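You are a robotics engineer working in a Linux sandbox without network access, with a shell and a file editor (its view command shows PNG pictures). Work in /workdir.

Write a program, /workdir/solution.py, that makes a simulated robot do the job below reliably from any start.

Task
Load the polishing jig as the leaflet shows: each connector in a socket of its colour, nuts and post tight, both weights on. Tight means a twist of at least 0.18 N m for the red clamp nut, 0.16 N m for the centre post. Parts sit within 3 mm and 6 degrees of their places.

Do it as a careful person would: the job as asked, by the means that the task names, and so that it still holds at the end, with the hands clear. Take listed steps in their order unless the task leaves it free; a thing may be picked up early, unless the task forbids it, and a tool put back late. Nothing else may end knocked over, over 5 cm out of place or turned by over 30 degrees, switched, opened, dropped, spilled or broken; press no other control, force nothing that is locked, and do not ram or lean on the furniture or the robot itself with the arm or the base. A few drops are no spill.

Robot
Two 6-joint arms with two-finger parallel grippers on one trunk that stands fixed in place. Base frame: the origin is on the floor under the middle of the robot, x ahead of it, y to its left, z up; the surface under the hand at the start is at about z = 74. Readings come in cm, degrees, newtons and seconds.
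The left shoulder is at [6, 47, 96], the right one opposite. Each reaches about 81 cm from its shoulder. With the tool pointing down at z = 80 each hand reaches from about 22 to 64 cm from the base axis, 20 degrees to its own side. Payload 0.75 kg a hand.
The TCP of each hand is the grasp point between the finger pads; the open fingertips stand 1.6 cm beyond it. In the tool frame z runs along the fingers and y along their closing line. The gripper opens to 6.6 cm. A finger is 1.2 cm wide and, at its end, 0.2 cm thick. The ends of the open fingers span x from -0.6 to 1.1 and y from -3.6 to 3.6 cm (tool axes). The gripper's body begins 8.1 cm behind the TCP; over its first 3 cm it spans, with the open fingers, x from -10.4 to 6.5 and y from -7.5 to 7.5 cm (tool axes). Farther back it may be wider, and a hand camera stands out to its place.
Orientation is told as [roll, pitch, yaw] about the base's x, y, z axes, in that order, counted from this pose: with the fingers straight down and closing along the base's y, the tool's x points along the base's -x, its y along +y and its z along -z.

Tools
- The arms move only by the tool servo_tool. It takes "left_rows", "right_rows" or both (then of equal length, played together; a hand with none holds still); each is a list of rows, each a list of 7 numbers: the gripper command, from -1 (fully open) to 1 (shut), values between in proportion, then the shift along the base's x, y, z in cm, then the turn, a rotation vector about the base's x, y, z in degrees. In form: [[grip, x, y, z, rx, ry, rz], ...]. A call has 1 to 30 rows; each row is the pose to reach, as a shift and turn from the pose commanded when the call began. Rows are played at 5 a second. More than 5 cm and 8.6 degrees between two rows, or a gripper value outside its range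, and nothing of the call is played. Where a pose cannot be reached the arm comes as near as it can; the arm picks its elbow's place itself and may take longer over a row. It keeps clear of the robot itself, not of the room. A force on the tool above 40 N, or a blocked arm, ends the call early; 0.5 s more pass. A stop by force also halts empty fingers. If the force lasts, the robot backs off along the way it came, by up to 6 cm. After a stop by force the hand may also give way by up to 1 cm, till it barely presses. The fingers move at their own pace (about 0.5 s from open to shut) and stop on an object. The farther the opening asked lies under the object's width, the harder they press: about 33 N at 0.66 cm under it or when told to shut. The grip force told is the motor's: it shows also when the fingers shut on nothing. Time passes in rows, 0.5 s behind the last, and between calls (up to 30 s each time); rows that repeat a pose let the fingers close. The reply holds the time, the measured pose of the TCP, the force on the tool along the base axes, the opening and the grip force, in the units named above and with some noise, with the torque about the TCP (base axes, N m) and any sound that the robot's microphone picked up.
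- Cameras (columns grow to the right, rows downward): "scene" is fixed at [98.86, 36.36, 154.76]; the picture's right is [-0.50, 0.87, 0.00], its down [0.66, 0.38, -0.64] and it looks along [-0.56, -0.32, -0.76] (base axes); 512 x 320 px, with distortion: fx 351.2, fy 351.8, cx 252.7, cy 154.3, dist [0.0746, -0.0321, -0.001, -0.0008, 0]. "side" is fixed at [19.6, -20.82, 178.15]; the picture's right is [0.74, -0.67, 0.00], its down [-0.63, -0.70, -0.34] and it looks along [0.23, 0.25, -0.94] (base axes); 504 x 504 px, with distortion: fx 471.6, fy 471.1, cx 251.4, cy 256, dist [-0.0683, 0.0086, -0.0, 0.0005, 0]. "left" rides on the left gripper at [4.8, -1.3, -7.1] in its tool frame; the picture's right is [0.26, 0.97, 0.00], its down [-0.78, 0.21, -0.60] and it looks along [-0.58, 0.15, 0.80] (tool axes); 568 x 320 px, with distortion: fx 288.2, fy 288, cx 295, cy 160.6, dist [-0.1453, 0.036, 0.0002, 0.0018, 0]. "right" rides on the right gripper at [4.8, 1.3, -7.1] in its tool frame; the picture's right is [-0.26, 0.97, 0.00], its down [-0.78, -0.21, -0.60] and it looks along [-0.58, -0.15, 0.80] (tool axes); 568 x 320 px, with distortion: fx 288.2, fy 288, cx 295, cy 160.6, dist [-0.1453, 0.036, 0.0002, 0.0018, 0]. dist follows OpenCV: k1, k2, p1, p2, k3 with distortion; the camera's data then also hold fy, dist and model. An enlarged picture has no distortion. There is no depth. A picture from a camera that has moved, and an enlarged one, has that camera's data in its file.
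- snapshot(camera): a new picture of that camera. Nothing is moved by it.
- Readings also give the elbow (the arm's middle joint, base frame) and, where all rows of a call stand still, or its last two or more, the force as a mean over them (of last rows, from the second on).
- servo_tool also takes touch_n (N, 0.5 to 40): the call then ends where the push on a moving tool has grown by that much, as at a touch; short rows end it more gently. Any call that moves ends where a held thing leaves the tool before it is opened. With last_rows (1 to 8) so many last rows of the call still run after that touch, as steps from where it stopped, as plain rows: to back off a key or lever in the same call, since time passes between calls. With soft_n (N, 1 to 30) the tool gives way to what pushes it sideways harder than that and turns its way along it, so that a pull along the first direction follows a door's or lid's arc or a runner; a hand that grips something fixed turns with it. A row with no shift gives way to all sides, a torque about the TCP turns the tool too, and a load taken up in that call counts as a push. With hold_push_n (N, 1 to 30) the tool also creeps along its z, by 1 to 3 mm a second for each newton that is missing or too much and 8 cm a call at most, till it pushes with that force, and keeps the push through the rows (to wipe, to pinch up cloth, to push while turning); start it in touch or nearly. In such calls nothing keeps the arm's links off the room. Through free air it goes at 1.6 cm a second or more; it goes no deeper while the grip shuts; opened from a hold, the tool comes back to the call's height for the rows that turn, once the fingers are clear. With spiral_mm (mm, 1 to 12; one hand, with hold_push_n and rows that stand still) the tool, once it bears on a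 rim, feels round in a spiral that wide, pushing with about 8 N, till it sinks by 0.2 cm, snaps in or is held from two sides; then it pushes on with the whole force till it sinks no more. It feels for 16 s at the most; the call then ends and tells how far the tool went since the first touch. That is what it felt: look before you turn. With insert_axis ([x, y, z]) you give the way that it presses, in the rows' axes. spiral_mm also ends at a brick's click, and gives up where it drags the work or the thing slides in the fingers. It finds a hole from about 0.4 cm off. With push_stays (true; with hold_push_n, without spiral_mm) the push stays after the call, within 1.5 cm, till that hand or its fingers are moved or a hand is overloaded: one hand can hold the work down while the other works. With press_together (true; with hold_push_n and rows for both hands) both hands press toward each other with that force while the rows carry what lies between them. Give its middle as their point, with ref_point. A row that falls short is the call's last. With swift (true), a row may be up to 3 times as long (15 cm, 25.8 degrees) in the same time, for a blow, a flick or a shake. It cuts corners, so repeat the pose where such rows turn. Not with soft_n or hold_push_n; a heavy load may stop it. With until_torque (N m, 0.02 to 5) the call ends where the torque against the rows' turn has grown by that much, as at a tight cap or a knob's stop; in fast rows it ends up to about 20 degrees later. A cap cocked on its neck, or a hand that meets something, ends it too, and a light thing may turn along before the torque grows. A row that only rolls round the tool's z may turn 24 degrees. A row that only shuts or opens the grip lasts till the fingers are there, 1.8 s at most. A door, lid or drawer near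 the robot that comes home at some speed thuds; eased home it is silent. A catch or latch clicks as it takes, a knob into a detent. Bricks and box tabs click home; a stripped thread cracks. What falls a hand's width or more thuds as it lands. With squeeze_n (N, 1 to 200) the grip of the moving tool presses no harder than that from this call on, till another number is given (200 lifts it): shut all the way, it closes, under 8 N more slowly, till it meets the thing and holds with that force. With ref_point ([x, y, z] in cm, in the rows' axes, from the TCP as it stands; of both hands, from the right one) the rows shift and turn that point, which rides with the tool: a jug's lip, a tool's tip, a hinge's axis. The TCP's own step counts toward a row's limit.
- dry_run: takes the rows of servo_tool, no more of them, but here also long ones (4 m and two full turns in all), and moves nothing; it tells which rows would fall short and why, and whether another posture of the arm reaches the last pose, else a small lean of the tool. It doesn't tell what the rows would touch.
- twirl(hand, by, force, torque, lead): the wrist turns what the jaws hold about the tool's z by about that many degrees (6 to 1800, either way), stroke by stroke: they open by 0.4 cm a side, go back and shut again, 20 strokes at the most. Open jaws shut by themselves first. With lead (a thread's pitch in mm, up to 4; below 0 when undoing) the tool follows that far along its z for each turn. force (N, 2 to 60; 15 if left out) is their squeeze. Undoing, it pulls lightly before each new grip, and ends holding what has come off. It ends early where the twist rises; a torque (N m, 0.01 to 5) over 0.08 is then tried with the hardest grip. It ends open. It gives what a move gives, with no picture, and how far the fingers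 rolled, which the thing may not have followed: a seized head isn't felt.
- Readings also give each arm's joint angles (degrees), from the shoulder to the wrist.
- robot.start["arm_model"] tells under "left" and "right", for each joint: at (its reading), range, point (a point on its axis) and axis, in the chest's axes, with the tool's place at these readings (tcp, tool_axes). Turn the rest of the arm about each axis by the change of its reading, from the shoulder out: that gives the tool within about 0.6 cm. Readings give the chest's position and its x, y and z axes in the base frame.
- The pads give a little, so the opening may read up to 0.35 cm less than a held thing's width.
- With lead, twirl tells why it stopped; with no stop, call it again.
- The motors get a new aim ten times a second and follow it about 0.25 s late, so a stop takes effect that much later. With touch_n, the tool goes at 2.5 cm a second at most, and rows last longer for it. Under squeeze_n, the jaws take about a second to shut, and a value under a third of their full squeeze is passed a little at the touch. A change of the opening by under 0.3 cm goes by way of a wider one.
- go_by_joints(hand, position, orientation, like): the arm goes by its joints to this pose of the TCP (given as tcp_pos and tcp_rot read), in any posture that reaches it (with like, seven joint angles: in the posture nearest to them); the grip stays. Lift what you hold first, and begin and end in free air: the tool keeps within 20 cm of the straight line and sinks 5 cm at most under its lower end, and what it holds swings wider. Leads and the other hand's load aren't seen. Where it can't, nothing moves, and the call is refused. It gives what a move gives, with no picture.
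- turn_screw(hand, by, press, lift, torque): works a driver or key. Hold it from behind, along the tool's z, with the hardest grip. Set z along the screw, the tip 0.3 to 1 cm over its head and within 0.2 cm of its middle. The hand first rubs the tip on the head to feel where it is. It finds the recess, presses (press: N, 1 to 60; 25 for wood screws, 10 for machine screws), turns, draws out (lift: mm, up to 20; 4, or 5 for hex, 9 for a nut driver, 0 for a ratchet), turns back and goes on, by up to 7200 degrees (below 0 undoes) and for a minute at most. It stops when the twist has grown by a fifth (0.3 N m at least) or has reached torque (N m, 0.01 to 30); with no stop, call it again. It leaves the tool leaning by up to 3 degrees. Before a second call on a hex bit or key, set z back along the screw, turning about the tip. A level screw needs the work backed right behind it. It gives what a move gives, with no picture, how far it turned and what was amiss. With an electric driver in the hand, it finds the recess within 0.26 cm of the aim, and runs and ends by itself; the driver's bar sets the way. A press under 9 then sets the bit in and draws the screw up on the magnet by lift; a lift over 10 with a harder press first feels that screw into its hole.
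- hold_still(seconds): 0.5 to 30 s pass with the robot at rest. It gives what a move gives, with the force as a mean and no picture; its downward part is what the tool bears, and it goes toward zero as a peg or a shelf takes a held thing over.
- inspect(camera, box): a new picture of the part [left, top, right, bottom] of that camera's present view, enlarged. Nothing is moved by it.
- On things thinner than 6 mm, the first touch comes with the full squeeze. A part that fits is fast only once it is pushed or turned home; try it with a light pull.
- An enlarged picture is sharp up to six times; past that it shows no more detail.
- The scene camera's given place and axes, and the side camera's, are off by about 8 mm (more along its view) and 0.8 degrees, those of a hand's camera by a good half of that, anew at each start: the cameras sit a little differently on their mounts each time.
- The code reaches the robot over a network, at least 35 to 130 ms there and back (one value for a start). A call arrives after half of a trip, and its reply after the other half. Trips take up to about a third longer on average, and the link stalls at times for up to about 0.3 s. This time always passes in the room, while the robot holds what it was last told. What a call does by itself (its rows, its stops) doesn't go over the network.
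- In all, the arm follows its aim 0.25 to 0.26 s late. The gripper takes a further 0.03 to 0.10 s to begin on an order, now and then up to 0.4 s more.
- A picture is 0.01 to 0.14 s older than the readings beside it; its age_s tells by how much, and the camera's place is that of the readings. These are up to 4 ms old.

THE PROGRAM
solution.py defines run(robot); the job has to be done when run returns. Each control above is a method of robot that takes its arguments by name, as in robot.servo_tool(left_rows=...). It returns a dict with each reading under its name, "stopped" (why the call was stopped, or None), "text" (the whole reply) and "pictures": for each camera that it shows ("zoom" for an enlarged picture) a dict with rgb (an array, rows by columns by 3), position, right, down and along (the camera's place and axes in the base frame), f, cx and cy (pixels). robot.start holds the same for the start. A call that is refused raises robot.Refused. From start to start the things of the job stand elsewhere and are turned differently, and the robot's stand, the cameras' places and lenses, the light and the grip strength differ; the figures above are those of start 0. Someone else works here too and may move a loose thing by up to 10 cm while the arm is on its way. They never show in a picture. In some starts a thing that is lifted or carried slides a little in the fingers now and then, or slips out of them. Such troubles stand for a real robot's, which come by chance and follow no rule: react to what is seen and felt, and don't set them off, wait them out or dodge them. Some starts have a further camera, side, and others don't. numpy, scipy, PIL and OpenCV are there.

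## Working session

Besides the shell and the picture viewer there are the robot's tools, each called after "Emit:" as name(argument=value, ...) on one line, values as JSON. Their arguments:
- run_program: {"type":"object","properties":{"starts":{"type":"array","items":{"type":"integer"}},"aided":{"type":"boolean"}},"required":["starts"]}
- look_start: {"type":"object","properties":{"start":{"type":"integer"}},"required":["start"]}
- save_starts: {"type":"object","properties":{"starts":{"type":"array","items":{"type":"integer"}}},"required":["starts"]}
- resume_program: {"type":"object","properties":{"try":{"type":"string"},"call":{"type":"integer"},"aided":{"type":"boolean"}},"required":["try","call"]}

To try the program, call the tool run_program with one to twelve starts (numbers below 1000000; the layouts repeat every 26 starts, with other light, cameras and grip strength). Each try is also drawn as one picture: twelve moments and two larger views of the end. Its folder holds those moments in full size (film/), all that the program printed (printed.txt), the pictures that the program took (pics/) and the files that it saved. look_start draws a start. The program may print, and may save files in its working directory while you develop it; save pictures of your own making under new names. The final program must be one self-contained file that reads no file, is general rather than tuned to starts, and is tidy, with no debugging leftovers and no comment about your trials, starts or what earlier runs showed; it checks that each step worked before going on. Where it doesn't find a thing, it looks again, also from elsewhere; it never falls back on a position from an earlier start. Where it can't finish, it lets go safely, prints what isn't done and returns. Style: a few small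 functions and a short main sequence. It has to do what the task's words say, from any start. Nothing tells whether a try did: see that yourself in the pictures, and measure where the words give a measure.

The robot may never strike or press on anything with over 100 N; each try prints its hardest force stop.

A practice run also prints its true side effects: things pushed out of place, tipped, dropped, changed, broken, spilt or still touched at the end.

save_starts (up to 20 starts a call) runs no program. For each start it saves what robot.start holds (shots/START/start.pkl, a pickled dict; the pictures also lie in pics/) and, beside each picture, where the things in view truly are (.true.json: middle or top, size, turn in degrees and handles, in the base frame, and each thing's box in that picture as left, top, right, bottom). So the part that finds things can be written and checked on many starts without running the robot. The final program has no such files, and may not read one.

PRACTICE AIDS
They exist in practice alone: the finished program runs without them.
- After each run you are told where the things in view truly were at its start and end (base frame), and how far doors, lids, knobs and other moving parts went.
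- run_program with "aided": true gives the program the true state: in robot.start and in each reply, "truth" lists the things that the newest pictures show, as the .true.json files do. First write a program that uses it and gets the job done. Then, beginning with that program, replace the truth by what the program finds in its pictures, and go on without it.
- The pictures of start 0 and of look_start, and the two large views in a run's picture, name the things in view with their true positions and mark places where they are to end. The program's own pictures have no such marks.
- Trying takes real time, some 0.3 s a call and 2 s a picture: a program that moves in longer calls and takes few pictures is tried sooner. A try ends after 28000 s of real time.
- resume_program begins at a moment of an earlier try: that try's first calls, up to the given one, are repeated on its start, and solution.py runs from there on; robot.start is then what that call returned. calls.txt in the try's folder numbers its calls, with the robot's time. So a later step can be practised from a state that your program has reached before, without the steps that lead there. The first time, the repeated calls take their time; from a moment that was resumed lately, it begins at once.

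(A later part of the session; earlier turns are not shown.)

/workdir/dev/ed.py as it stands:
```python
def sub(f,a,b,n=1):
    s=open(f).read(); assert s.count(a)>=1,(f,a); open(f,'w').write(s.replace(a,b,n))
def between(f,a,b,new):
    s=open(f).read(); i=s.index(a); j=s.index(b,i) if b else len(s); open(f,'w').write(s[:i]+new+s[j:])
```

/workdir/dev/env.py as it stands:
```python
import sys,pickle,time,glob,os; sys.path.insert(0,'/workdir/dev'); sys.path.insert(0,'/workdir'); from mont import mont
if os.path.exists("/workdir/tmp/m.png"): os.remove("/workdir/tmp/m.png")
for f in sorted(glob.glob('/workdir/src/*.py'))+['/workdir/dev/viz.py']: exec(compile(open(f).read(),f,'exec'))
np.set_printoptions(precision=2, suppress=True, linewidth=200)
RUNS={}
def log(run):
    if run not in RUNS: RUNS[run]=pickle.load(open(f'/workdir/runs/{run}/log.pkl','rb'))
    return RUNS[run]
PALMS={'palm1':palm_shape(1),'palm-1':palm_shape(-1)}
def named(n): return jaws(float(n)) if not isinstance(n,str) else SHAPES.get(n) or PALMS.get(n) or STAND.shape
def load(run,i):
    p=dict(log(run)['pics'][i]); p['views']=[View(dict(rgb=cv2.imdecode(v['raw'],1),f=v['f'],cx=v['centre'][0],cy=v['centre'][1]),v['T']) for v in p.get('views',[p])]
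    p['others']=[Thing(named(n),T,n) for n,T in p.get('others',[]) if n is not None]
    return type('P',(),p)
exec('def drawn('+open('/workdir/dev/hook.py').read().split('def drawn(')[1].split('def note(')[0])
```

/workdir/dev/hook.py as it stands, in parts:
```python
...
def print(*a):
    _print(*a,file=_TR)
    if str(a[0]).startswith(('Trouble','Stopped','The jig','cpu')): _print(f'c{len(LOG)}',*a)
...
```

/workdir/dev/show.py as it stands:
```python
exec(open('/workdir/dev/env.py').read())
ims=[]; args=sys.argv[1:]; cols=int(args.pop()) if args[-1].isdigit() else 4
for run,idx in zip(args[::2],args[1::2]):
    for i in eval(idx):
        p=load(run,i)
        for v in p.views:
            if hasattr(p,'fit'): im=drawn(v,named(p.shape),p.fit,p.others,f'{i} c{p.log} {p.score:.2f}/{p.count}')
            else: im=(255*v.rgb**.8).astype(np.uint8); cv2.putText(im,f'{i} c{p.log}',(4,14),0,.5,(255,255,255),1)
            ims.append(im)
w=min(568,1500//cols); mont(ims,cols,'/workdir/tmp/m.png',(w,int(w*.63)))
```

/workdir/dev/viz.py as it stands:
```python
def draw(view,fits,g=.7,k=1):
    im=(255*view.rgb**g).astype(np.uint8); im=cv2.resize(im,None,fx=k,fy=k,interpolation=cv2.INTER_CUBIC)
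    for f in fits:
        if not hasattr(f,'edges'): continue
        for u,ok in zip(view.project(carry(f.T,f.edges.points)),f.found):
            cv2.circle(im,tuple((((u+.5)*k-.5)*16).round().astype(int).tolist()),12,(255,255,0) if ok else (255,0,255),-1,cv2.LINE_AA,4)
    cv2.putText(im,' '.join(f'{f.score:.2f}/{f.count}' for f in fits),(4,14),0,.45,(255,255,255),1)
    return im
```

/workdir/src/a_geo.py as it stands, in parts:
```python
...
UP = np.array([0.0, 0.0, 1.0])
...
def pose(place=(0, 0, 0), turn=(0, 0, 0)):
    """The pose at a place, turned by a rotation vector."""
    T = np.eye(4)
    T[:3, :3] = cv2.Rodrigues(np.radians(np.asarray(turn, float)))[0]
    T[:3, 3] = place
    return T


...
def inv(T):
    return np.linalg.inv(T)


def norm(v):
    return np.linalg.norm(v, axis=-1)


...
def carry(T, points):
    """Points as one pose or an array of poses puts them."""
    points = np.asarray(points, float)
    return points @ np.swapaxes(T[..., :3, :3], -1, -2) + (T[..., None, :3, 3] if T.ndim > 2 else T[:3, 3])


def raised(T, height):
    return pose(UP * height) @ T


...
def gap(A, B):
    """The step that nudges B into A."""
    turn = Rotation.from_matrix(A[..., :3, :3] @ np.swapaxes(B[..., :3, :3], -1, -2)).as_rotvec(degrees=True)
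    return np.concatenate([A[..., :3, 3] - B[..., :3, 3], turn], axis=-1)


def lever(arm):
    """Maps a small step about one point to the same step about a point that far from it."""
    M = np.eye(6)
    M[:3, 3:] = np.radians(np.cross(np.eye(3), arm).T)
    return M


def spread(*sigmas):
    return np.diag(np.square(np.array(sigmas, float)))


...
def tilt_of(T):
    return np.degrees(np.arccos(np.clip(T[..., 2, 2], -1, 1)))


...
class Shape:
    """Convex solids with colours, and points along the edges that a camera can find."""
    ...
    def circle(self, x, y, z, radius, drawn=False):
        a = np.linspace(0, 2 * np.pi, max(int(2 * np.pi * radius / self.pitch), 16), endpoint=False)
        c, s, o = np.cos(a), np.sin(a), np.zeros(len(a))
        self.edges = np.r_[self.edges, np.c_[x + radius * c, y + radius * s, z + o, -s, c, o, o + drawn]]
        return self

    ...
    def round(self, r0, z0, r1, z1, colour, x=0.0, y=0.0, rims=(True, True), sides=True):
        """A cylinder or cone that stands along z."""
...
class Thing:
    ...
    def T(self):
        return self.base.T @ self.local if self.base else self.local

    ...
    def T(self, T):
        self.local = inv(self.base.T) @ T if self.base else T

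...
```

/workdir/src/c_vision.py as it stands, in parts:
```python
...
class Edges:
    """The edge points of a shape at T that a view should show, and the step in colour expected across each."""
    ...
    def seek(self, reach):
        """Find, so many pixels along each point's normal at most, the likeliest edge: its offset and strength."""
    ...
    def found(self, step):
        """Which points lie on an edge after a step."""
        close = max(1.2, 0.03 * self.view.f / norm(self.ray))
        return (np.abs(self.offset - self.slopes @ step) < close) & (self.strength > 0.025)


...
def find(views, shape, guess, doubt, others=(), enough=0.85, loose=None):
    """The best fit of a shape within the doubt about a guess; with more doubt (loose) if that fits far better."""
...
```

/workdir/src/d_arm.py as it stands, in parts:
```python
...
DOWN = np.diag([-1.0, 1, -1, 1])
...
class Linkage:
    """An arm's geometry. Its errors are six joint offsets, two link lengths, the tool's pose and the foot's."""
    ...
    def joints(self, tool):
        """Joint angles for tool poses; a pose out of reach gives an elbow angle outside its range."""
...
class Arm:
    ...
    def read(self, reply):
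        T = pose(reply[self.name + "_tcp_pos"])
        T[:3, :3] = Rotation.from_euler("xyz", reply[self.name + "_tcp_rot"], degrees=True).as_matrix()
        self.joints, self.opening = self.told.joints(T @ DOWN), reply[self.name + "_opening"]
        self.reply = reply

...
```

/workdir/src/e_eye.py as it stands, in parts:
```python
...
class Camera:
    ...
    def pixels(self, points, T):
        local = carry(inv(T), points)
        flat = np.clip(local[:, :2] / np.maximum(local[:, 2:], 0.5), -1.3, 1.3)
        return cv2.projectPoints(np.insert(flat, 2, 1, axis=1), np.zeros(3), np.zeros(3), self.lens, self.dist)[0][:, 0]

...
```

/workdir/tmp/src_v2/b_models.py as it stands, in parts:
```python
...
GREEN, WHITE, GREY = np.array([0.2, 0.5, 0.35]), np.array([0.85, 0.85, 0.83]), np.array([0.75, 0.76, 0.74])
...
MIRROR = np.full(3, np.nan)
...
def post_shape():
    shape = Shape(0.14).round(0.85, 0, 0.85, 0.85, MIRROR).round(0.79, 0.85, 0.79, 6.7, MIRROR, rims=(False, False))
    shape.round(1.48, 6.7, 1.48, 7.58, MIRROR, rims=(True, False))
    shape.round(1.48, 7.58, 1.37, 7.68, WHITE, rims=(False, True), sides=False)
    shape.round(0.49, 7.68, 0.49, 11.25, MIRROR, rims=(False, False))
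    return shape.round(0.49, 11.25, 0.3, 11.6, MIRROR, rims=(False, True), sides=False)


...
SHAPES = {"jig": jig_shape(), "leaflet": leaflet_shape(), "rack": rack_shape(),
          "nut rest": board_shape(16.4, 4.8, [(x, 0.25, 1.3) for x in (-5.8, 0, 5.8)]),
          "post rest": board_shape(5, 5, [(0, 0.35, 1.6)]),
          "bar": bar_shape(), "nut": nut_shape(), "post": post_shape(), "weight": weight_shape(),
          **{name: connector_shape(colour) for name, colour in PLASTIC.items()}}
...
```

View /workdir/tmp/m.png

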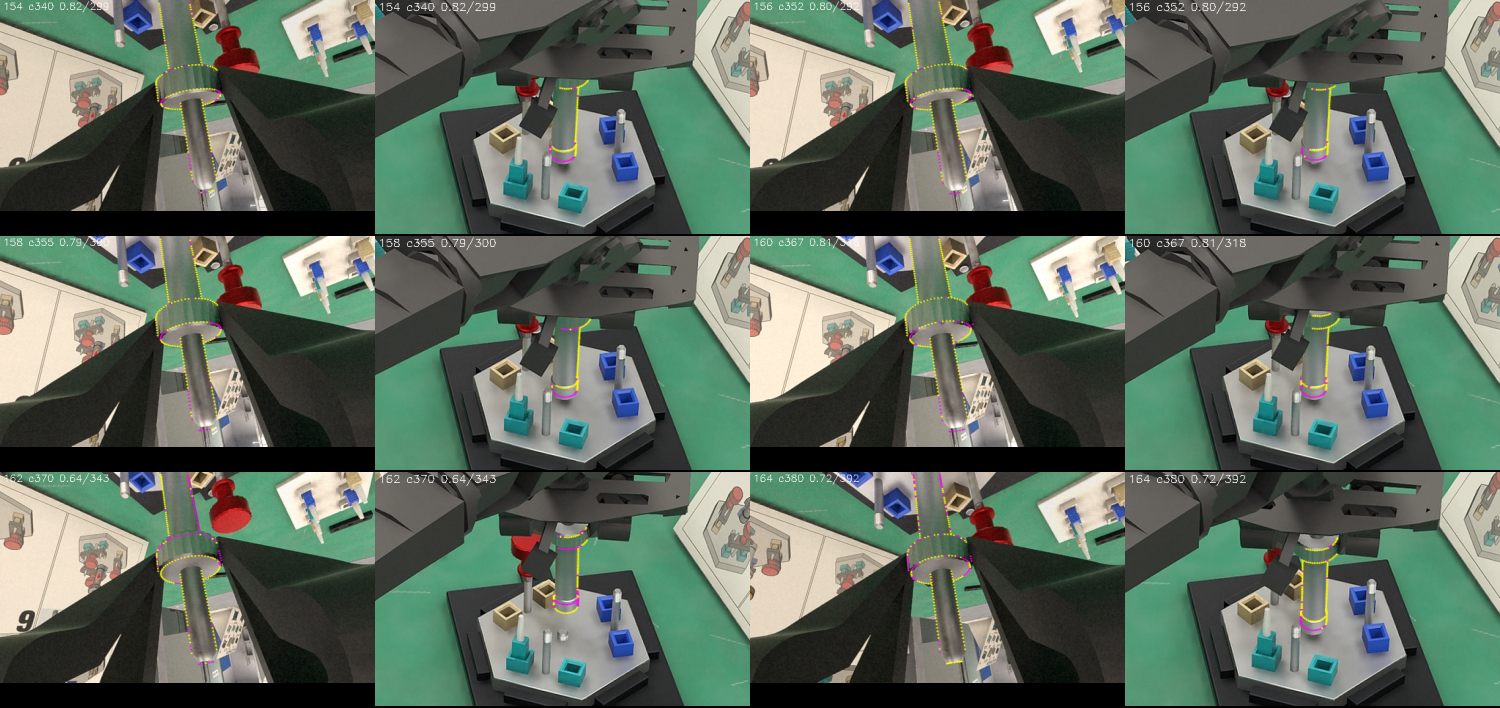

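```bash
cd /workdir && cat dev/calls.py; cat > tmp/t2.py <<'E'
exec(open('/workdir/dev/env.py').read())
run='027_start3'; d=pickle.load(open(f'runs/{run}/state_post.pkl','rb')); L=log(run)['log']
h=d['hands'][1]; true=Linkage(1,h['errors']); told=Linkage(1)
jig=[T for k,T,b in d['things'] if k=='jig'][0]
def tool(c):
    o=L[c]['o']; T=pose(o['right_tcp_pos']); T[:3,:3]=Rotation.from_euler('xyz',o['right_tcp_rot'],degrees=True).as_matrix(); q=told.joints(T@DOWN); return true.tool(q),q
last=max(c for c in range(338) if 'right_tcp_pos' in L[c]['o'])
for c in range(338,381):
    if 'right_tcp_pos' not in L[c]['o']:
        for i,p in enumerate(log(run)['pics']):
            if p['log']==c+1 and p.get('shape')=='post': hold=inv(tool(last)[0])@p['fit']; print('   feel',i,gap(p['fit'],jig)[:5])
        continue
    last=c; T,q=tool(c); o=L[c]['o']
    print(c,len(L[c]['kw'].get('right_rows',[])),gap(T@hold,jig)[:5] if 'hold' in dir() else '',q,np.array(o['right_ft_force']))
E
python3 tmp/t2.py
```

```text
exec(open('/workdir/dev/env.py').read())
run,a,b=sys.argv[1],int(sys.argv[2]),int(sys.argv[3]); L=log(run)['log']
def rd(o,n):
    T=pose(o[n+'_tcp_pos']); T[:3,:3]=Rotation.from_euler('xyz',o[n+'_tcp_rot'],degrees=True).as_matrix(); return T@DOWN
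aim={}
for i,c in enumerate(L[:b]):
    kw,o=c['kw'],c['o']
    if c['call']=='go_by_joints':
        T=pose(kw['position']); T[:3,:3]=Rotation.from_euler('xyz',kw['orientation'],degrees=True).as_matrix(); aim[kw['hand']]=T@DOWN
    for n in('left','right'):
        if n+'_rows' in kw:
            r=np.array(kw[n+'_rows']); aim[n]=nudge(aim[n],r[-1,1:]) if not o['stopped'] else rd(o,n); K=Linkage(1 if n=='right' else -1); q=K.joints(rd(o,n))
            if i+1>=a: print(i+1,n[0],len(r),f'{o["time_s"]:.1f} g{r[-1,0]:.1f}',np.array(o[n+'_tcp_pos']),'q',q.round(2),'lead',K.joints(aim[n])-q,'F',np.round(o[n+'_ft_force']).astype(int),o[n+'_opening'],(o['stopped'] or '')[:60],*[l for l in o['text'].split('\n') if ':' not in l or 'short' in l])
    if i+1>=a and c['call']=='inspect': print(i+1,'pic')
   feel 154 [-0.02  0.04  0.69 -0.58  0.35]
340 2 [ 0.   -0.12  0.55 -0.42  0.43] [ 38.25  64.65  31.65  26.92  54.89 -50.57] [ 8.8  7.1 -1.2]
341 3 [ 0.02 -0.06  0.67 -0.21  0.19] [ 38.22  64.32  32.23  27.27  54.46 -50.96] [-8.3 -5.3 -2. ]
342 1 [ 0.02 -0.05  0.67 -0.21  0.19] [ 38.23  64.35  32.17  27.26  54.49 -50.93] [-6.7 -5.1 -2. ]
343 1 [ 0.02 -0.05  0.67 -0.21  0.19] [ 38.23  64.35  32.17  27.26  54.49 -50.93] [-4.7 -3.9 -1.8]
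344 1 [ 0.02 -0.04  0.67 -0.21  0.19] [ 38.24  64.38  32.1   27.25  54.51 -50.9 ] [-5.4 -4.3 -1.4]
345 1 [ 0.02 -0.04  0.67 -0.21  0.19] [ 38.24  64.38  32.1   27.25  54.51 -50.9 ] [-5.2 -3.2 -1.9]
346 1 [ 0.02 -0.04  0.67 -0.21  0.19] [ 38.24  64.38  32.1   27.25  54.51 -50.9 ] [-4.4 -4.1 -2.1]
347 1 [0.06 0.04 0.6  0.01 0.15] [ 38.24  64.47  32.14  27.4   54.22 -50.79] [-2.7 -2.2  4.1]
348 1 [ 0.11  0.24  0.58  0.61 -0.04] [ 38.23  64.41  32.55  27.99  53.46 -50.86] [4.9 3.1 8.6]
349 1 [ 0.11  0.27  0.59  0.74 -0.03] [ 38.23  64.4   32.61  28.08  53.33 -50.77] [ 0.9 -0.8  8.6]
   feel 156 [ 0.13  0.26  0.61  0.97 -0.57]
352 3 [ 0.   -0.17  0.63 -0.37  0.33] [ 38.33  64.99  30.7   26.19  55.57 -49.34] [-10.5  -6.3  -1.4]
   feel 158 [ 0.1   0.17  0.63  2.4  -1.81]
355 3 [ 0.87  0.65  4.82  0.86 -3.64] [ 38.98  69.21  14.21  21.22  65.35 -43.47] [-3.5 -2.  -0.7]
356 3 [-0.07 -0.13  0.58  0.   -0.16] [ 38.89  69.5   20.59  22.06  62.44 -44.92] [ 4.2  4.  -4.4]
357 1 [-0.02  0.02  0.5   0.55 -0.43] [ 38.84  68.72  22.53  22.74  60.92 -45.4 ] [6.3 2.2 2.9]
358 3 [-0.01  0.03  0.5   0.63 -0.49] [ 38.82  68.59  22.83  22.87  60.7  -45.53] [5.6 2.1 4. ]
359 1 [-0.01  0.05  0.53  0.64 -0.49] [ 38.79  69.05  21.85  22.92  61.31 -45.65] [-5.7 -3.1 -4.3]
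360 3 [-0.08  0.04  0.54  0.76 -0.49] [ 38.71  68.76  22.44  23.33  61.18 -46.26] [ 6.2  3.5 -1.4]
361 1 [-0.08  0.03  0.51  0.76 -0.49] [ 38.71  68.71  22.6   23.35  61.08 -46.31] [ 5.4  3.5 -1.7]
362 1 [ 0.01  0.09  0.53  1.01 -0.66] [ 38.62  68.82  22.48  23.64  60.92 -46.51] [-5.9 -6.1  3. ]
363 1 [-0.08  0.09  0.29  1.21 -0.18] [ 38.56  69.78  20.96  23.75  61.8  -46.09] [-8.3 -7.5  3. ]
364 1 [ 0.02  0.16  0.55  1.24 -0.51] [ 38.57  69.68  20.74  23.7   61.81 -46.1 ] [-3.1 -2.3  5.2]
   feel 160 [ 0.08  0.22  0.63  2.03 -1.64]
367 3 [-0.3  -0.37  1.98  0.05 -0.58] [ 39.08  68.86  18.94  20.75  65.22 -43.15] [-2.2 -1.5 -1.9]
   feel 162 [ 0.23  0.42  2.74  2.86 -4.1 ]
370 5 [-0.32 -0.38  3.24  0.46 -2.31] [ 39.67  68.59  17.36  17.67  68.61 -39.98] [-4.  -3.1 -1.6]
371 3 [ 0.41  0.4   1.33  1.62 -3.65] [ 39.65  72.31  14.24  18.29  66.27 -39.91] [5.5 4.2 2.6]
372 3 [ 0.39  0.26  1.46  1.27 -3.61] [ 39.68  71.27  15.95  18.04  65.75 -40.07] [ 7.   6.5 -4.2]
373 3 [ 0.47  0.4   1.39  1.59 -3.84] [ 39.71  70.7   17.41  18.24  64.48 -40.02] [ 8.7  8.6 -1.7]
374 1 [ 0.64  0.4   2.88  1.17 -4.69] [ 39.76  70.92  14.2   17.53  66.88 -39.85] [-3.  -1.7 -0.4]
375 1 [-0.01 -0.01  0.2   0.69 -2.47] [ 39.79  71.41  17.62  17.91  65.19 -40.22] [4.  3.  1.2]
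376 3 [ 0.34  0.23  2.14  0.92 -3.79] [ 39.8   71.13  14.88  17.58  66.92 -39.88] [ 1.   0.7 -1. ]
377 1 [ 0.49  0.3   1.38  1.4  -3.92] [ 39.71  69.71  19.36  18.19  63.54 -40.36] [13.2 10.5  3.3]
   feel 164 [ 0.15  0.44  0.58  2.81 -3.11]
380 3 [-0.73 -1.28  1.47 -0.69 -0.5 ] [ 39.78  69.56  16.33  15.56  70.37 -39.86] [ -2.5  -3.7 -11.9]
```

```bash
cd /workdir && cat > tmp/t3.py <<'E'
exec(open('/workdir/dev/env.py').read())
run='027_start3'; L=log(run)['log']
for c in (338,339,350,351,353,354,365,366,416,415,433,434):
    o=L[c]['o']; print(c,L[c]['call'],L[c]['kw'].get('camera'))
    for t in o.get('truth',[]):
        if 'post' in t['name'] and 'board' not in t['name'] or 'jig plate' in t['name']: print('   ',{k:v for k,v in t.items() if k!='box'})
E
python3 tmp/t3.py | cut -c1-260; python3 dev/show.py 027_start3 '[153,155,171,175]' 2
```

```text
338 inspect right
    {'name': 'centre post', 'centre': [56.0, 2.1, 82.6], 'size': [3.0, 3.0, 11.6], 'yaw': -97.0, 'tilt': 4, 'foot_top_z': [76.7, 88.5]}
    {'name': 'jig plate', 'centre': [56.0, 2.0, 77.5], 'size': [12.9, 11.2, 5.1], 'yaw': -90.0, 'tilt': 0, 'foot_top_z': [75.0, 80.1]}
339 inspect scene
    {'name': 'centre post', 'centre': [56.0, 2.1, 82.6], 'size': [3.0, 3.0, 11.6], 'yaw': -97.0, 'tilt': 4, 'foot_top_z': [76.7, 88.5]}
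    {'name': 'jig plate', 'centre': [56.0, 2.0, 77.5], 'size': [12.9, 11.2, 5.1], 'yaw': -90.0, 'tilt': 0, 'foot_top_z': [75.0, 80.1]}
350 inspect right
    {'name': 'centre post', 'centre': [56.1, 2.2, 82.5], 'size': [3.0, 3.0, 11.6], 'yaw': -97.0, 'tilt': 2, 'foot_top_z': [76.7, 88.4]}
    {'name': 'jig plate', 'centre': [56.0, 2.0, 77.5], 'size': [12.9, 11.2, 5.1], 'yaw': -90.0, 'tilt': 0, 'foot_top_z': [75.0, 80.1]}
351 inspect scene
    {'name': 'centre post', 'centre': [56.1, 2.2, 82.5], 'size': [3.0, 3.0, 11.6], 'yaw': -97.0, 'tilt': 2, 'foot_top_z': [76.7, 88.4]}
    {'name': 'jig plate', 'centre': [56.0, 2.0, 77.5], 'size': [12.9, 11.2, 5.1], 'yaw': -90.0, 'tilt': 0, 'foot_top_z': [75.0, 80.1]}
353 inspect right
    {'name': 'centre post', 'centre': [56.0, 2.0, 82.5], 'size': [3.0, 3.0, 11.6], 'yaw': -96.0, 'tilt': 0, 'foot_top_z': [76.7, 88.3]}
    {'name': 'jig plate', 'centre': [56.0, 2.0, 77.5], 'size': [12.9, 11.2, 5.1], 'yaw': -90.0, 'tilt': 0, 'foot_top_z': [75.0, 80.1]}
354 inspect scene
    {'name': 'centre post', 'centre': [56.0, 2.0, 82.5], 'size': [3.0, 3.0, 11.6], 'yaw': -96.0, 'tilt': 0, 'foot_top_z': [76.7, 88.3]}
    {'name': 'jig plate', 'centre': [56.0, 2.0, 77.5], 'size': [12.9, 11.2, 5.1], 'yaw': -90.0, 'tilt': 0, 'foot_top_z': [75.0, 80.1]}
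365 inspect right
    {'name': 'centre post', 'centre': [56.0, 2.0, 82.5], 'size': [3.0, 3.0, 11.6], 'yaw': -95.0, 'tilt': 0, 'foot_top_z': [76.7, 88.3]}
    {'name': 'jig plate', 'centre': [56.0, 2.0, 77.5], 'size': [12.9, 11.2, 5.1], 'yaw': -90.0, 'tilt': 0, 'foot_top_z': [75.0, 80.1]}
366 inspect scene
    {'name': 'centre post', 'centre': [56.0, 2.0, 82.5], 'size': [3.0, 3.0, 11.6], 'yaw': -95.0, 'tilt': 0, 'foot_top_z': [76.7, 88.3]}
    {'name': 'jig plate', 'centre': [56.0, 2.0, 77.5], 'size': [12.9, 11.2, 5.1], 'yaw': -90.0, 'tilt': 0, 'foot_top_z': [75.0, 80.1]}
416 servo_tool None
    {'name': 'centre post', 'centre': [54.1, 0.5, 82.9], 'size': [3.0, 3.0, 11.6], 'yaw': -95.0, 'tilt': 1, 'foot_top_z': [77.1, 88.8]}
    {'name': 'jig plate', 'centre': [56.0, 2.0, 77.5], 'size': [12.9, 11.2, 5.1], 'yaw': -90.0, 'tilt': 0, 'foot_top_z': [75.0, 80.1]}
415 inspect scene
    {'name': 'centre post', 'centre': [55.6, 1.5, 82.6], 'size': [3.0, 3.0, 11.6], 'yaw': -97.0, 'tilt': 4, 'foot_top_z': [76.7, 88.5]}
    {'name': 'jig plate', 'centre': [56.0, 2.0, 77.5], 'size': [12.9, 11.2, 5.1], 'yaw': -90.0, 'tilt': 0, 'foot_top_z': [75.0, 80.1]}
433 inspect scene
    {'name': 'centre post', 'centre': [55.6, 1.5, 82.6], 'size': [3.0, 3.0, 11.6], 'yaw': -97.0, 'tilt': 7, 'foot_top_z': [76.6, 88.6]}
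    {'name': 'jig plate', 'centre': [56.0, 2.0, 77.5], 'size': [12.9, 11.2, 5.1], 'yaw': -90.0, 'tilt': 0, 'foot_top_z': [75.0, 80.1]}
434 servo_tool None
    {'name': 'centre post', 'centre': [53.5, 0.1, 83.4], 'size': [3.0, 3.0, 11.6], 'yaw': -95.0, 'tilt': 6, 'foot_top_z': [77.4, 89.3]}
    {'name': 'jig plate', 'centre': [56.0, 2.0, 77.5], 'size': [12.9, 11.2, 5.1], 'yaw': -90.0, 'tilt': 0, 'foot_top_z': [75.0, 80.1]}
```

View /workdir/tmp/m.png

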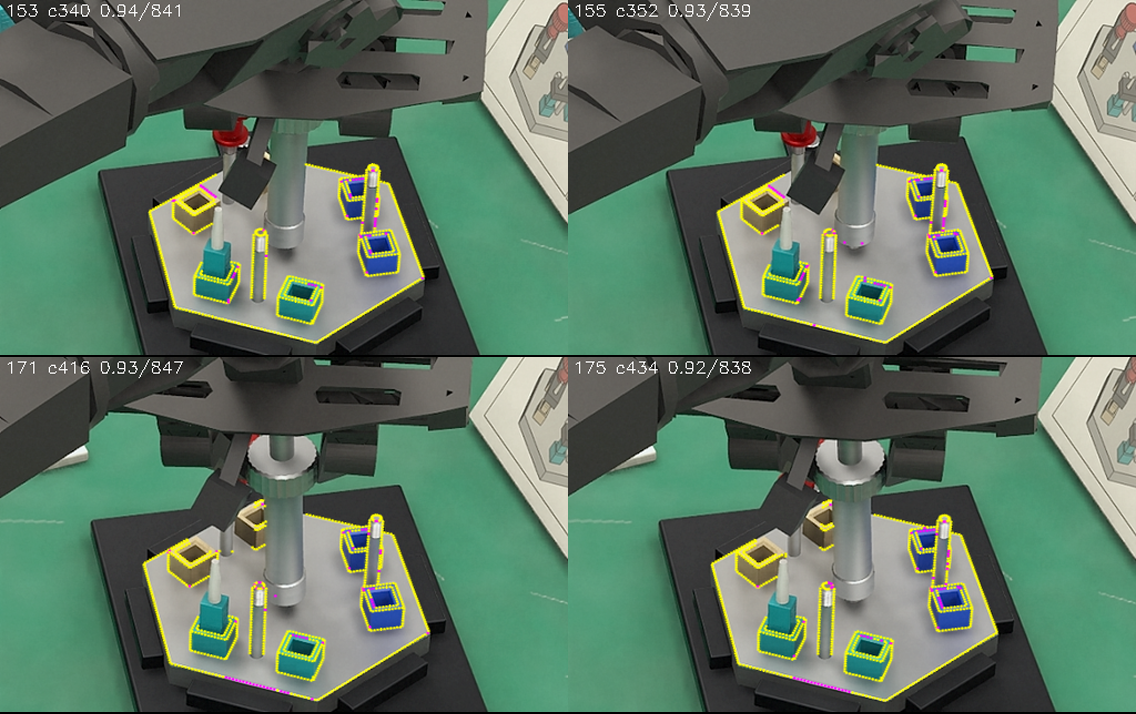

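```bash
cd /workdir && cat > tmp/t4.py <<'E'
exec(open('/workdir/dev/env.py').read())
run='027_start3'; ims=[]
for i in (158,160):
    p=load(run,i); jig=[t for t in p.others if t.kind=='jig'][0]
    T=raised(jig.T,0.53)
    for v in p.views:
        e=Edges(v,SHAPES['post'],T,p.others); k=2.5
        lo=np.maximum(e.pixels.min(0)-30,0).astype(int); hi=(e.pixels.max(0)+30).astype(int)
        im=(255*v.rgb**.8).astype(np.uint8)[lo[1]:hi[1],lo[0]:hi[0]]; k=800/im.shape[0]; im=cv2.resize(im,None,fx=k,fy=k,interpolation=cv2.INTER_CUBIC)
        for u in e.pixels: cv2.circle(im,tuple((((u-lo)+.5)*k-.5).round().astype(int).tolist()),1,(255,0,255),-1)
        ims.append(im[:800]); print(v.rgb.shape,v.f)
cv2.imwrite('tmp/m.png',np.concatenate(ims,1)[...,::-1])
E
python3 tmp/t4.py
```

```text
(319, 568, 3) 286.6
(320, 512, 3) 2292.2
(319, 568, 3) 284.6
(320, 512, 3) 2292.2
```

View /workdir/tmp/m.png

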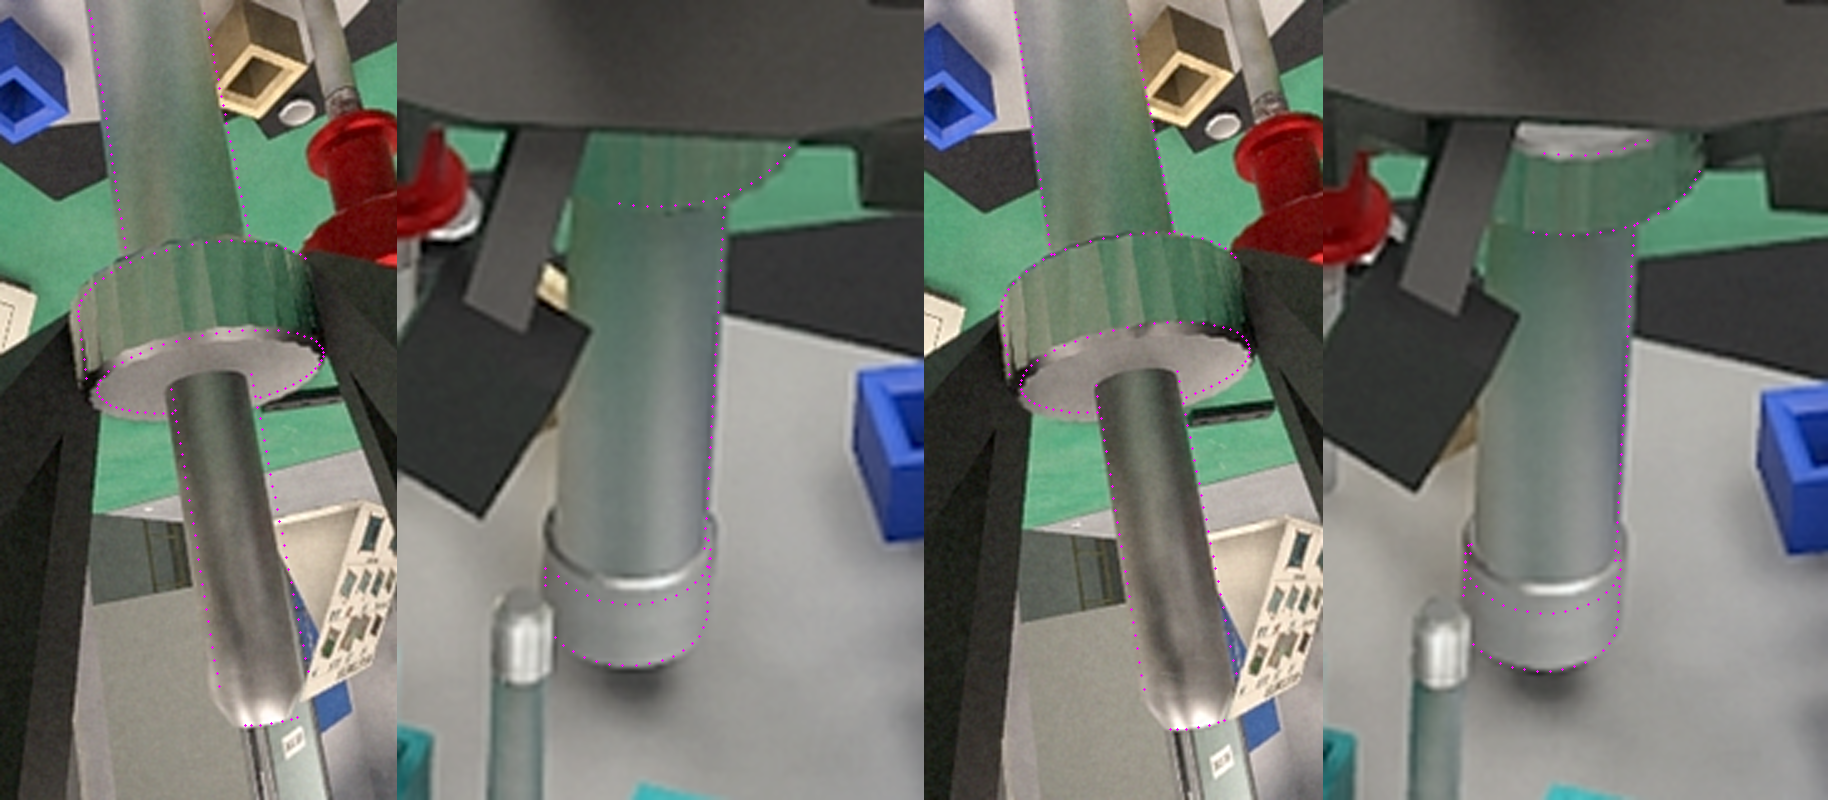

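```bash
cd /workdir && python3 - <<'E'
exec(open('dev/ed.py').read())
between('src/b_models.py','def post_shape','def weight_shape','''def post_shape():
    shape = Shape(0.12).round(0.89, 0.02, 0.89, 1.12, MIRROR).round(0.79, 1.12, 0.79, 6.7, MIRROR, rims=(False, False))
    shape.round(1.48, 6.7, 1.48, 7.58, MIRROR, rims=(True, False))
    shape.round(1.48, 7.58, 1.37, 7.68, WHITE, rims=(False, True), sides=False)
    shape.round(0.46, 7.68, 0.46, 11.25, MIRROR, rims=(False, False))
    return shape.round(0.46, 11.25, 0.28, 11.6, MIRROR, rims=(False, True), sides=False)


''')
E
cat > tmp/t5.py <<'E'
exec(open('/workdir/dev/env.py').read())
NAME={'post':'centre post','nut':'red clamp nut','teal':'teal stub connector'}
def cmp(run,kind,lim=14):
    L=log(run)['log']; n=0
    for i,q in enumerate(log(run)['pics']):
        if q.get('shape')==kind and len(q['views'])==2 and n<lim:
            p=load(run,i); jig=[t for t in p.others if t.kind=='jig'][0]; tr=L[p.log-1]['o'].get('truth',[])
            J=[t for t in tr if t['name']=='jig plate']; P=[t for t in tr if t['name']==NAME[kind]]
            if not J or not P: continue
            S=SHAPES[kind]; mid=UP*(S.high[2]+S.low[2])/2
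            f=find(p.views,S,p.guess,p.doubt+lever(-p.guess[:3,2]*7)@spread(0,0,0,2,2,0)@lever(-p.guess[:3,2]*7).T*(kind=='post'),p.others,0.7)
            c=carry(f.T,mid)-jig.T[:3,3]; t=min(P,key=lambda t:norm(np.array(t['centre'])-carry(f.T,mid)))
            tc=np.array(t['centre'])-np.r_[J[0]['centre'][:2],76.2]; n+=1
            print(i,f'{f.score:.2f}','centre err',c-tc,'tilt',f'{tilt_of(f.T):.1f}',t['tilt'],'foot',gap(f.T,jig.T)[:3],f"true foot {t['foot_top_z'][0]-76.2:.1f}")
cmp('027_start3','post')
cmp('027_start3','nut',10);cmp('027_start5','nut',10)
E
python3 tmp/t5.py
```

```text
152 0.81 centre err [-0.02 -0.03  0.11] tilt 1.4 4 foot [-0.08 -0.06  0.7 ] true foot 0.5
154 0.79 centre err [-0.01 -0.01  0.09] tilt 1.4 4 foot [-0.07 -0.05  0.68] true foot 0.5
156 0.76 centre err [ 0.03 -0.04  0.04] tilt 1.4 2 foot [0.05 0.04 0.53] true foot 0.5
158 0.76 centre err [ 0.05 -0.08  0.03] tilt 0.7 0 foot [ 0.03 -0.01  0.52] true foot 0.5
160 0.74 centre err [0.06 0.08 0.04] tilt 1.7 0 foot [0.08 0.26 0.53] true foot 0.5
162 0.68 centre err [-0.01  0.2  -0.13] tilt 4.6 3 foot [0.27 0.48 2.68] true foot 2.7
164 0.67 centre err [0.05 0.1  0.05] tilt 2.6 0 foot [0.07 0.23 0.55] true foot 0.5
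166 0.63 centre err [ 0.16 -0.07 -0.21] tilt 10.0 9 foot [-0.17  0.12  1.57] true foot 1.5
168 0.69 centre err [ 0.04 -0.06  0.02] tilt 6.6 6 foot [0.23 0.2  0.64] true foot 0.4
170 0.68 centre err [ 0.11  0.02 -0.07] tilt 0.4 0 foot [-1.97 -1.75  1.42] true foot 1.4
172 0.70 centre err [ 0.03  0.13 -0.12] tilt 3.9 4 foot [-0.02 -0.2   0.49] true foot 0.5
174 0.69 centre err [ 0.04  0.1  -0.08] tilt 0.9 1 foot [-1.79 -1.34  1.01] true foot 1.1
176 0.72 centre err [-0.01 -0.09  0.  ] tilt 7.8 7 foot [0.04 0.05 0.64] true foot 0.4
178 0.71 centre err [ 0.03 -0.02 -0.  ] tilt 6.5 6 foot [-2.17 -1.33  1.43] true foot 1.2
104 0.75 centre err [ 0.01 -0.02  0.07] tilt 0.7 0 foot [-1.91  3.18  4.51] true foot 4.4
106 0.74 centre err [ 0.01 -0.03  0.07] tilt 0.8 0 foot [-1.9   3.18  4.51] true foot 4.4
108 0.64 centre err [-0.   -0.03  0.14] tilt 1.0 0 foot [-1.93  3.27  3.89] true foot 3.8
110 0.74 centre err [-0.   -0.   -0.14] tilt 0.4 0 foot [-1.91  3.3   3.9 ] true foot 4.0
112 0.71 centre err [-0.    0.01  0.09] tilt 0.6 0 foot [-1.92  3.31  3.83] true foot 3.8
114 0.74 centre err [0.07 0.04 0.08] tilt 0.2 0 foot [-2.04  3.54  4.42] true foot 4.4
116 0.60 centre err [-0.   -0.07  0.14] tilt 1.4 0 foot [-1.94  3.23  3.88] true foot 3.8
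118 0.71 centre err [-0.09 -0.01  0.07] tilt 0.8 1 foot [-1.9   3.2   4.01] true foot 3.9
120 0.75 centre err [-0.01 -0.03  0.06] tilt 6.0 6 foot [-1.95  3.33  3.91] true foot 3.6
122 0.83 centre err [ 0.06  0.11 -0.2 ] tilt 0.3 1 foot [-1.94  3.21  4.24] true foot 4.4
109 0.84 centre err [0.01 0.01 0.05] tilt 0.5 0 foot [-1.89  3.2   4.39] true foot 4.4
111 0.83 centre err [0.01 0.02 0.05] tilt 0.4 0 foot [-1.89  3.21  4.39] true foot 4.4
113 0.78 centre err [0.09 0.06 0.02] tilt 0.2 0 foot [-1.81  3.36  3.76] true foot 3.8
115 0.81 centre err [ 0.07 -0.04 -0.12] tilt 0.5 0 foot [-1.92  3.25  4.02] true foot 4.2
117 0.81 centre err [0.05 0.02 0.05] tilt 2.7 3 foot [-1.92  3.58  3.9 ] true foot 3.8
119 0.67 centre err [0.08 0.09 0.98] tilt 2.6 1 foot [-1.57  3.73  7.62] true foot 6.6
121 0.72 centre err [0.07 0.11 0.04] tilt 0.3 0 foot [-1.84  3.4   3.78] true foot 3.8
123 0.79 centre err [ 0.08  0.05 -0.03] tilt 0.5 1 foot [-1.91  3.26  3.81] true foot 3.8
125 0.68 centre err [0.14 0.13 0.05] tilt 0.4 0 foot [-1.77  3.43  3.79] true foot 3.8
127 0.80 centre err [ 0.01  0.03 -0.  ] tilt 0.3 0 foot [-1.88  3.32  3.74] true foot 3.8
```

```bash
cd /workdir && cat > tmp/t4.py <<'E'
exec(open('/workdir/dev/env.py').read())
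run='027_start3'; ims=[]
for i in (154,160):
    p=load(run,i); jig=[t for t in p.others if t.kind=='jig'][0]
    f=find(p.views,SHAPES['post'],p.guess,p.doubt+lever(-p.guess[:3,2]*7)@spread(0,0,0,2,2,0)@lever(-p.guess[:3,2]*7).T,p.others,0.7); T=f.T
    print(gap(T,jig.T),np.sqrt(f.doubt.diagonal()))
    for v in p.views:
        e=Edges(v,SHAPES['post'],T,p.others); e.seek(2); ok=e.found(np.zeros(6))
        lo=np.maximum(e.pixels.min(0)-30,0).astype(int); hi=(e.pixels.max(0)+30).astype(int)
        im=(255*v.rgb**.8).astype(np.uint8)[lo[1]:hi[1],lo[0]:hi[0]]; k=800/im.shape[0]; im=cv2.resize(im,None,fx=k,fy=k,interpolation=cv2.INTER_CUBIC)
        for u,o in zip(e.pixels,ok): cv2.circle(im,tuple((((u-lo)+.5)*k-.5).round().astype(int).tolist()),1,(255,255,0) if o else (255,0,255),-1)
        ims.append(im[:800])
cv2.imwrite('tmp/m.png',np.concatenate(ims,1)[...,::-1])
L=log(run)['log']
for c in range(322,356):
    for t in L[c]['o'].get('truth',[]):
        if t['name']=='centre post': print(c,L[c]['call'],t['centre'],t['tilt'],t['foot_top_z'],L[c]['o'].get('right_opening'))
E
python3 tmp/t4.py
```

```text
[-0.07 -0.05  0.68 -1.06  0.97 45.19] [0.01 0.02 0.01 0.13 0.08 1.46]
[ 0.08  0.26  0.53  1.52 -0.93 45.55] [0.01 0.02 0.01 0.12 0.08 1.42]
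322 servo_tool [55.1, -43.9, 79.8] 0 [74.0, 85.6] 4.29
323 servo_tool [55.1, -43.9, 79.8] 0 [74.0, 85.6] 4.29
324 inspect [55.1, -43.9, 79.8] 0 [74.0, 85.6] None
325 servo_tool [55.1, -43.9, 79.8] 0 [74.0, 85.6] 4.29
326 inspect [55.1, -43.9, 79.8] 0 [74.0, 85.6] None
327 servo_tool [55.1, -43.9, 79.8] 0 [74.0, 85.6] 4.29
328 servo_tool [55.1, -43.9, 79.8] 0 [74.0, 85.6] 4.29
329 servo_tool [55.1, -43.9, 79.8] 0 [74.0, 85.6] 2.9
330 servo_tool [55.3, -44.0, 82.7] 0 [76.9, 88.5] 2.9
331 inspect [55.3, -44.0, 82.7] 0 [76.9, 88.6] None
332 servo_tool [52.5, -6.0, 84.3] 3 [78.4, 90.2] 2.9
333 inspect [52.5, -6.0, 84.3] 3 [78.4, 90.2] None
334 servo_tool [56.0, 2.1, 82.6] 4 [76.7, 88.5] 2.9
335 inspect [56.0, 2.1, 82.6] 4 [76.7, 88.5] None
336 inspect [56.0, 2.1, 82.6] 4 [76.7, 88.5] None
337 inspect [56.0, 2.1, 82.6] 4 [76.7, 88.5] None
338 inspect [56.0, 2.1, 82.6] 4 [76.7, 88.5] None
339 inspect [56.0, 2.1, 82.6] 4 [76.7, 88.5] None
340 servo_tool [56.0, 2.0, 82.5] 0 [76.7, 88.3] 2.9
341 servo_tool [56.0, 2.0, 82.6] 0 [76.8, 88.4] 2.9
342 servo_tool [56.0, 2.1, 82.6] 0 [76.8, 88.4] 2.9
343 servo_tool [56.0, 2.1, 82.6] 0 [76.8, 88.4] 2.9
344 servo_tool [56.0, 2.1, 82.6] 0 [76.8, 88.4] 2.9
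345 servo_tool [56.0, 2.1, 82.6] 0 [76.8, 88.4] 2.9
346 servo_tool [56.0, 2.1, 82.6] 0 [76.8, 88.4] 2.9
347 servo_tool [56.1, 2.1, 82.5] 1 [76.7, 88.3] 2.9
348 servo_tool [56.1, 2.2, 82.5] 2 [76.7, 88.4] 2.9
349 servo_tool [56.1, 2.2, 82.5] 2 [76.7, 88.4] 2.9
350 inspect [56.1, 2.2, 82.5] 2 [76.7, 88.4] None
351 inspect [56.1, 2.2, 82.5] 2 [76.7, 88.4] None
352 servo_tool [56.0, 2.0, 82.5] 0 [76.7, 88.3] 2.9
353 inspect [56.0, 2.0, 82.5] 0 [76.7, 88.3] None
354 inspect [56.0, 2.0, 82.5] 0 [76.7, 88.3] None
355 servo_tool [56.4, 2.4, 85.4] 2 [79.5, 91.2] 2.9
```

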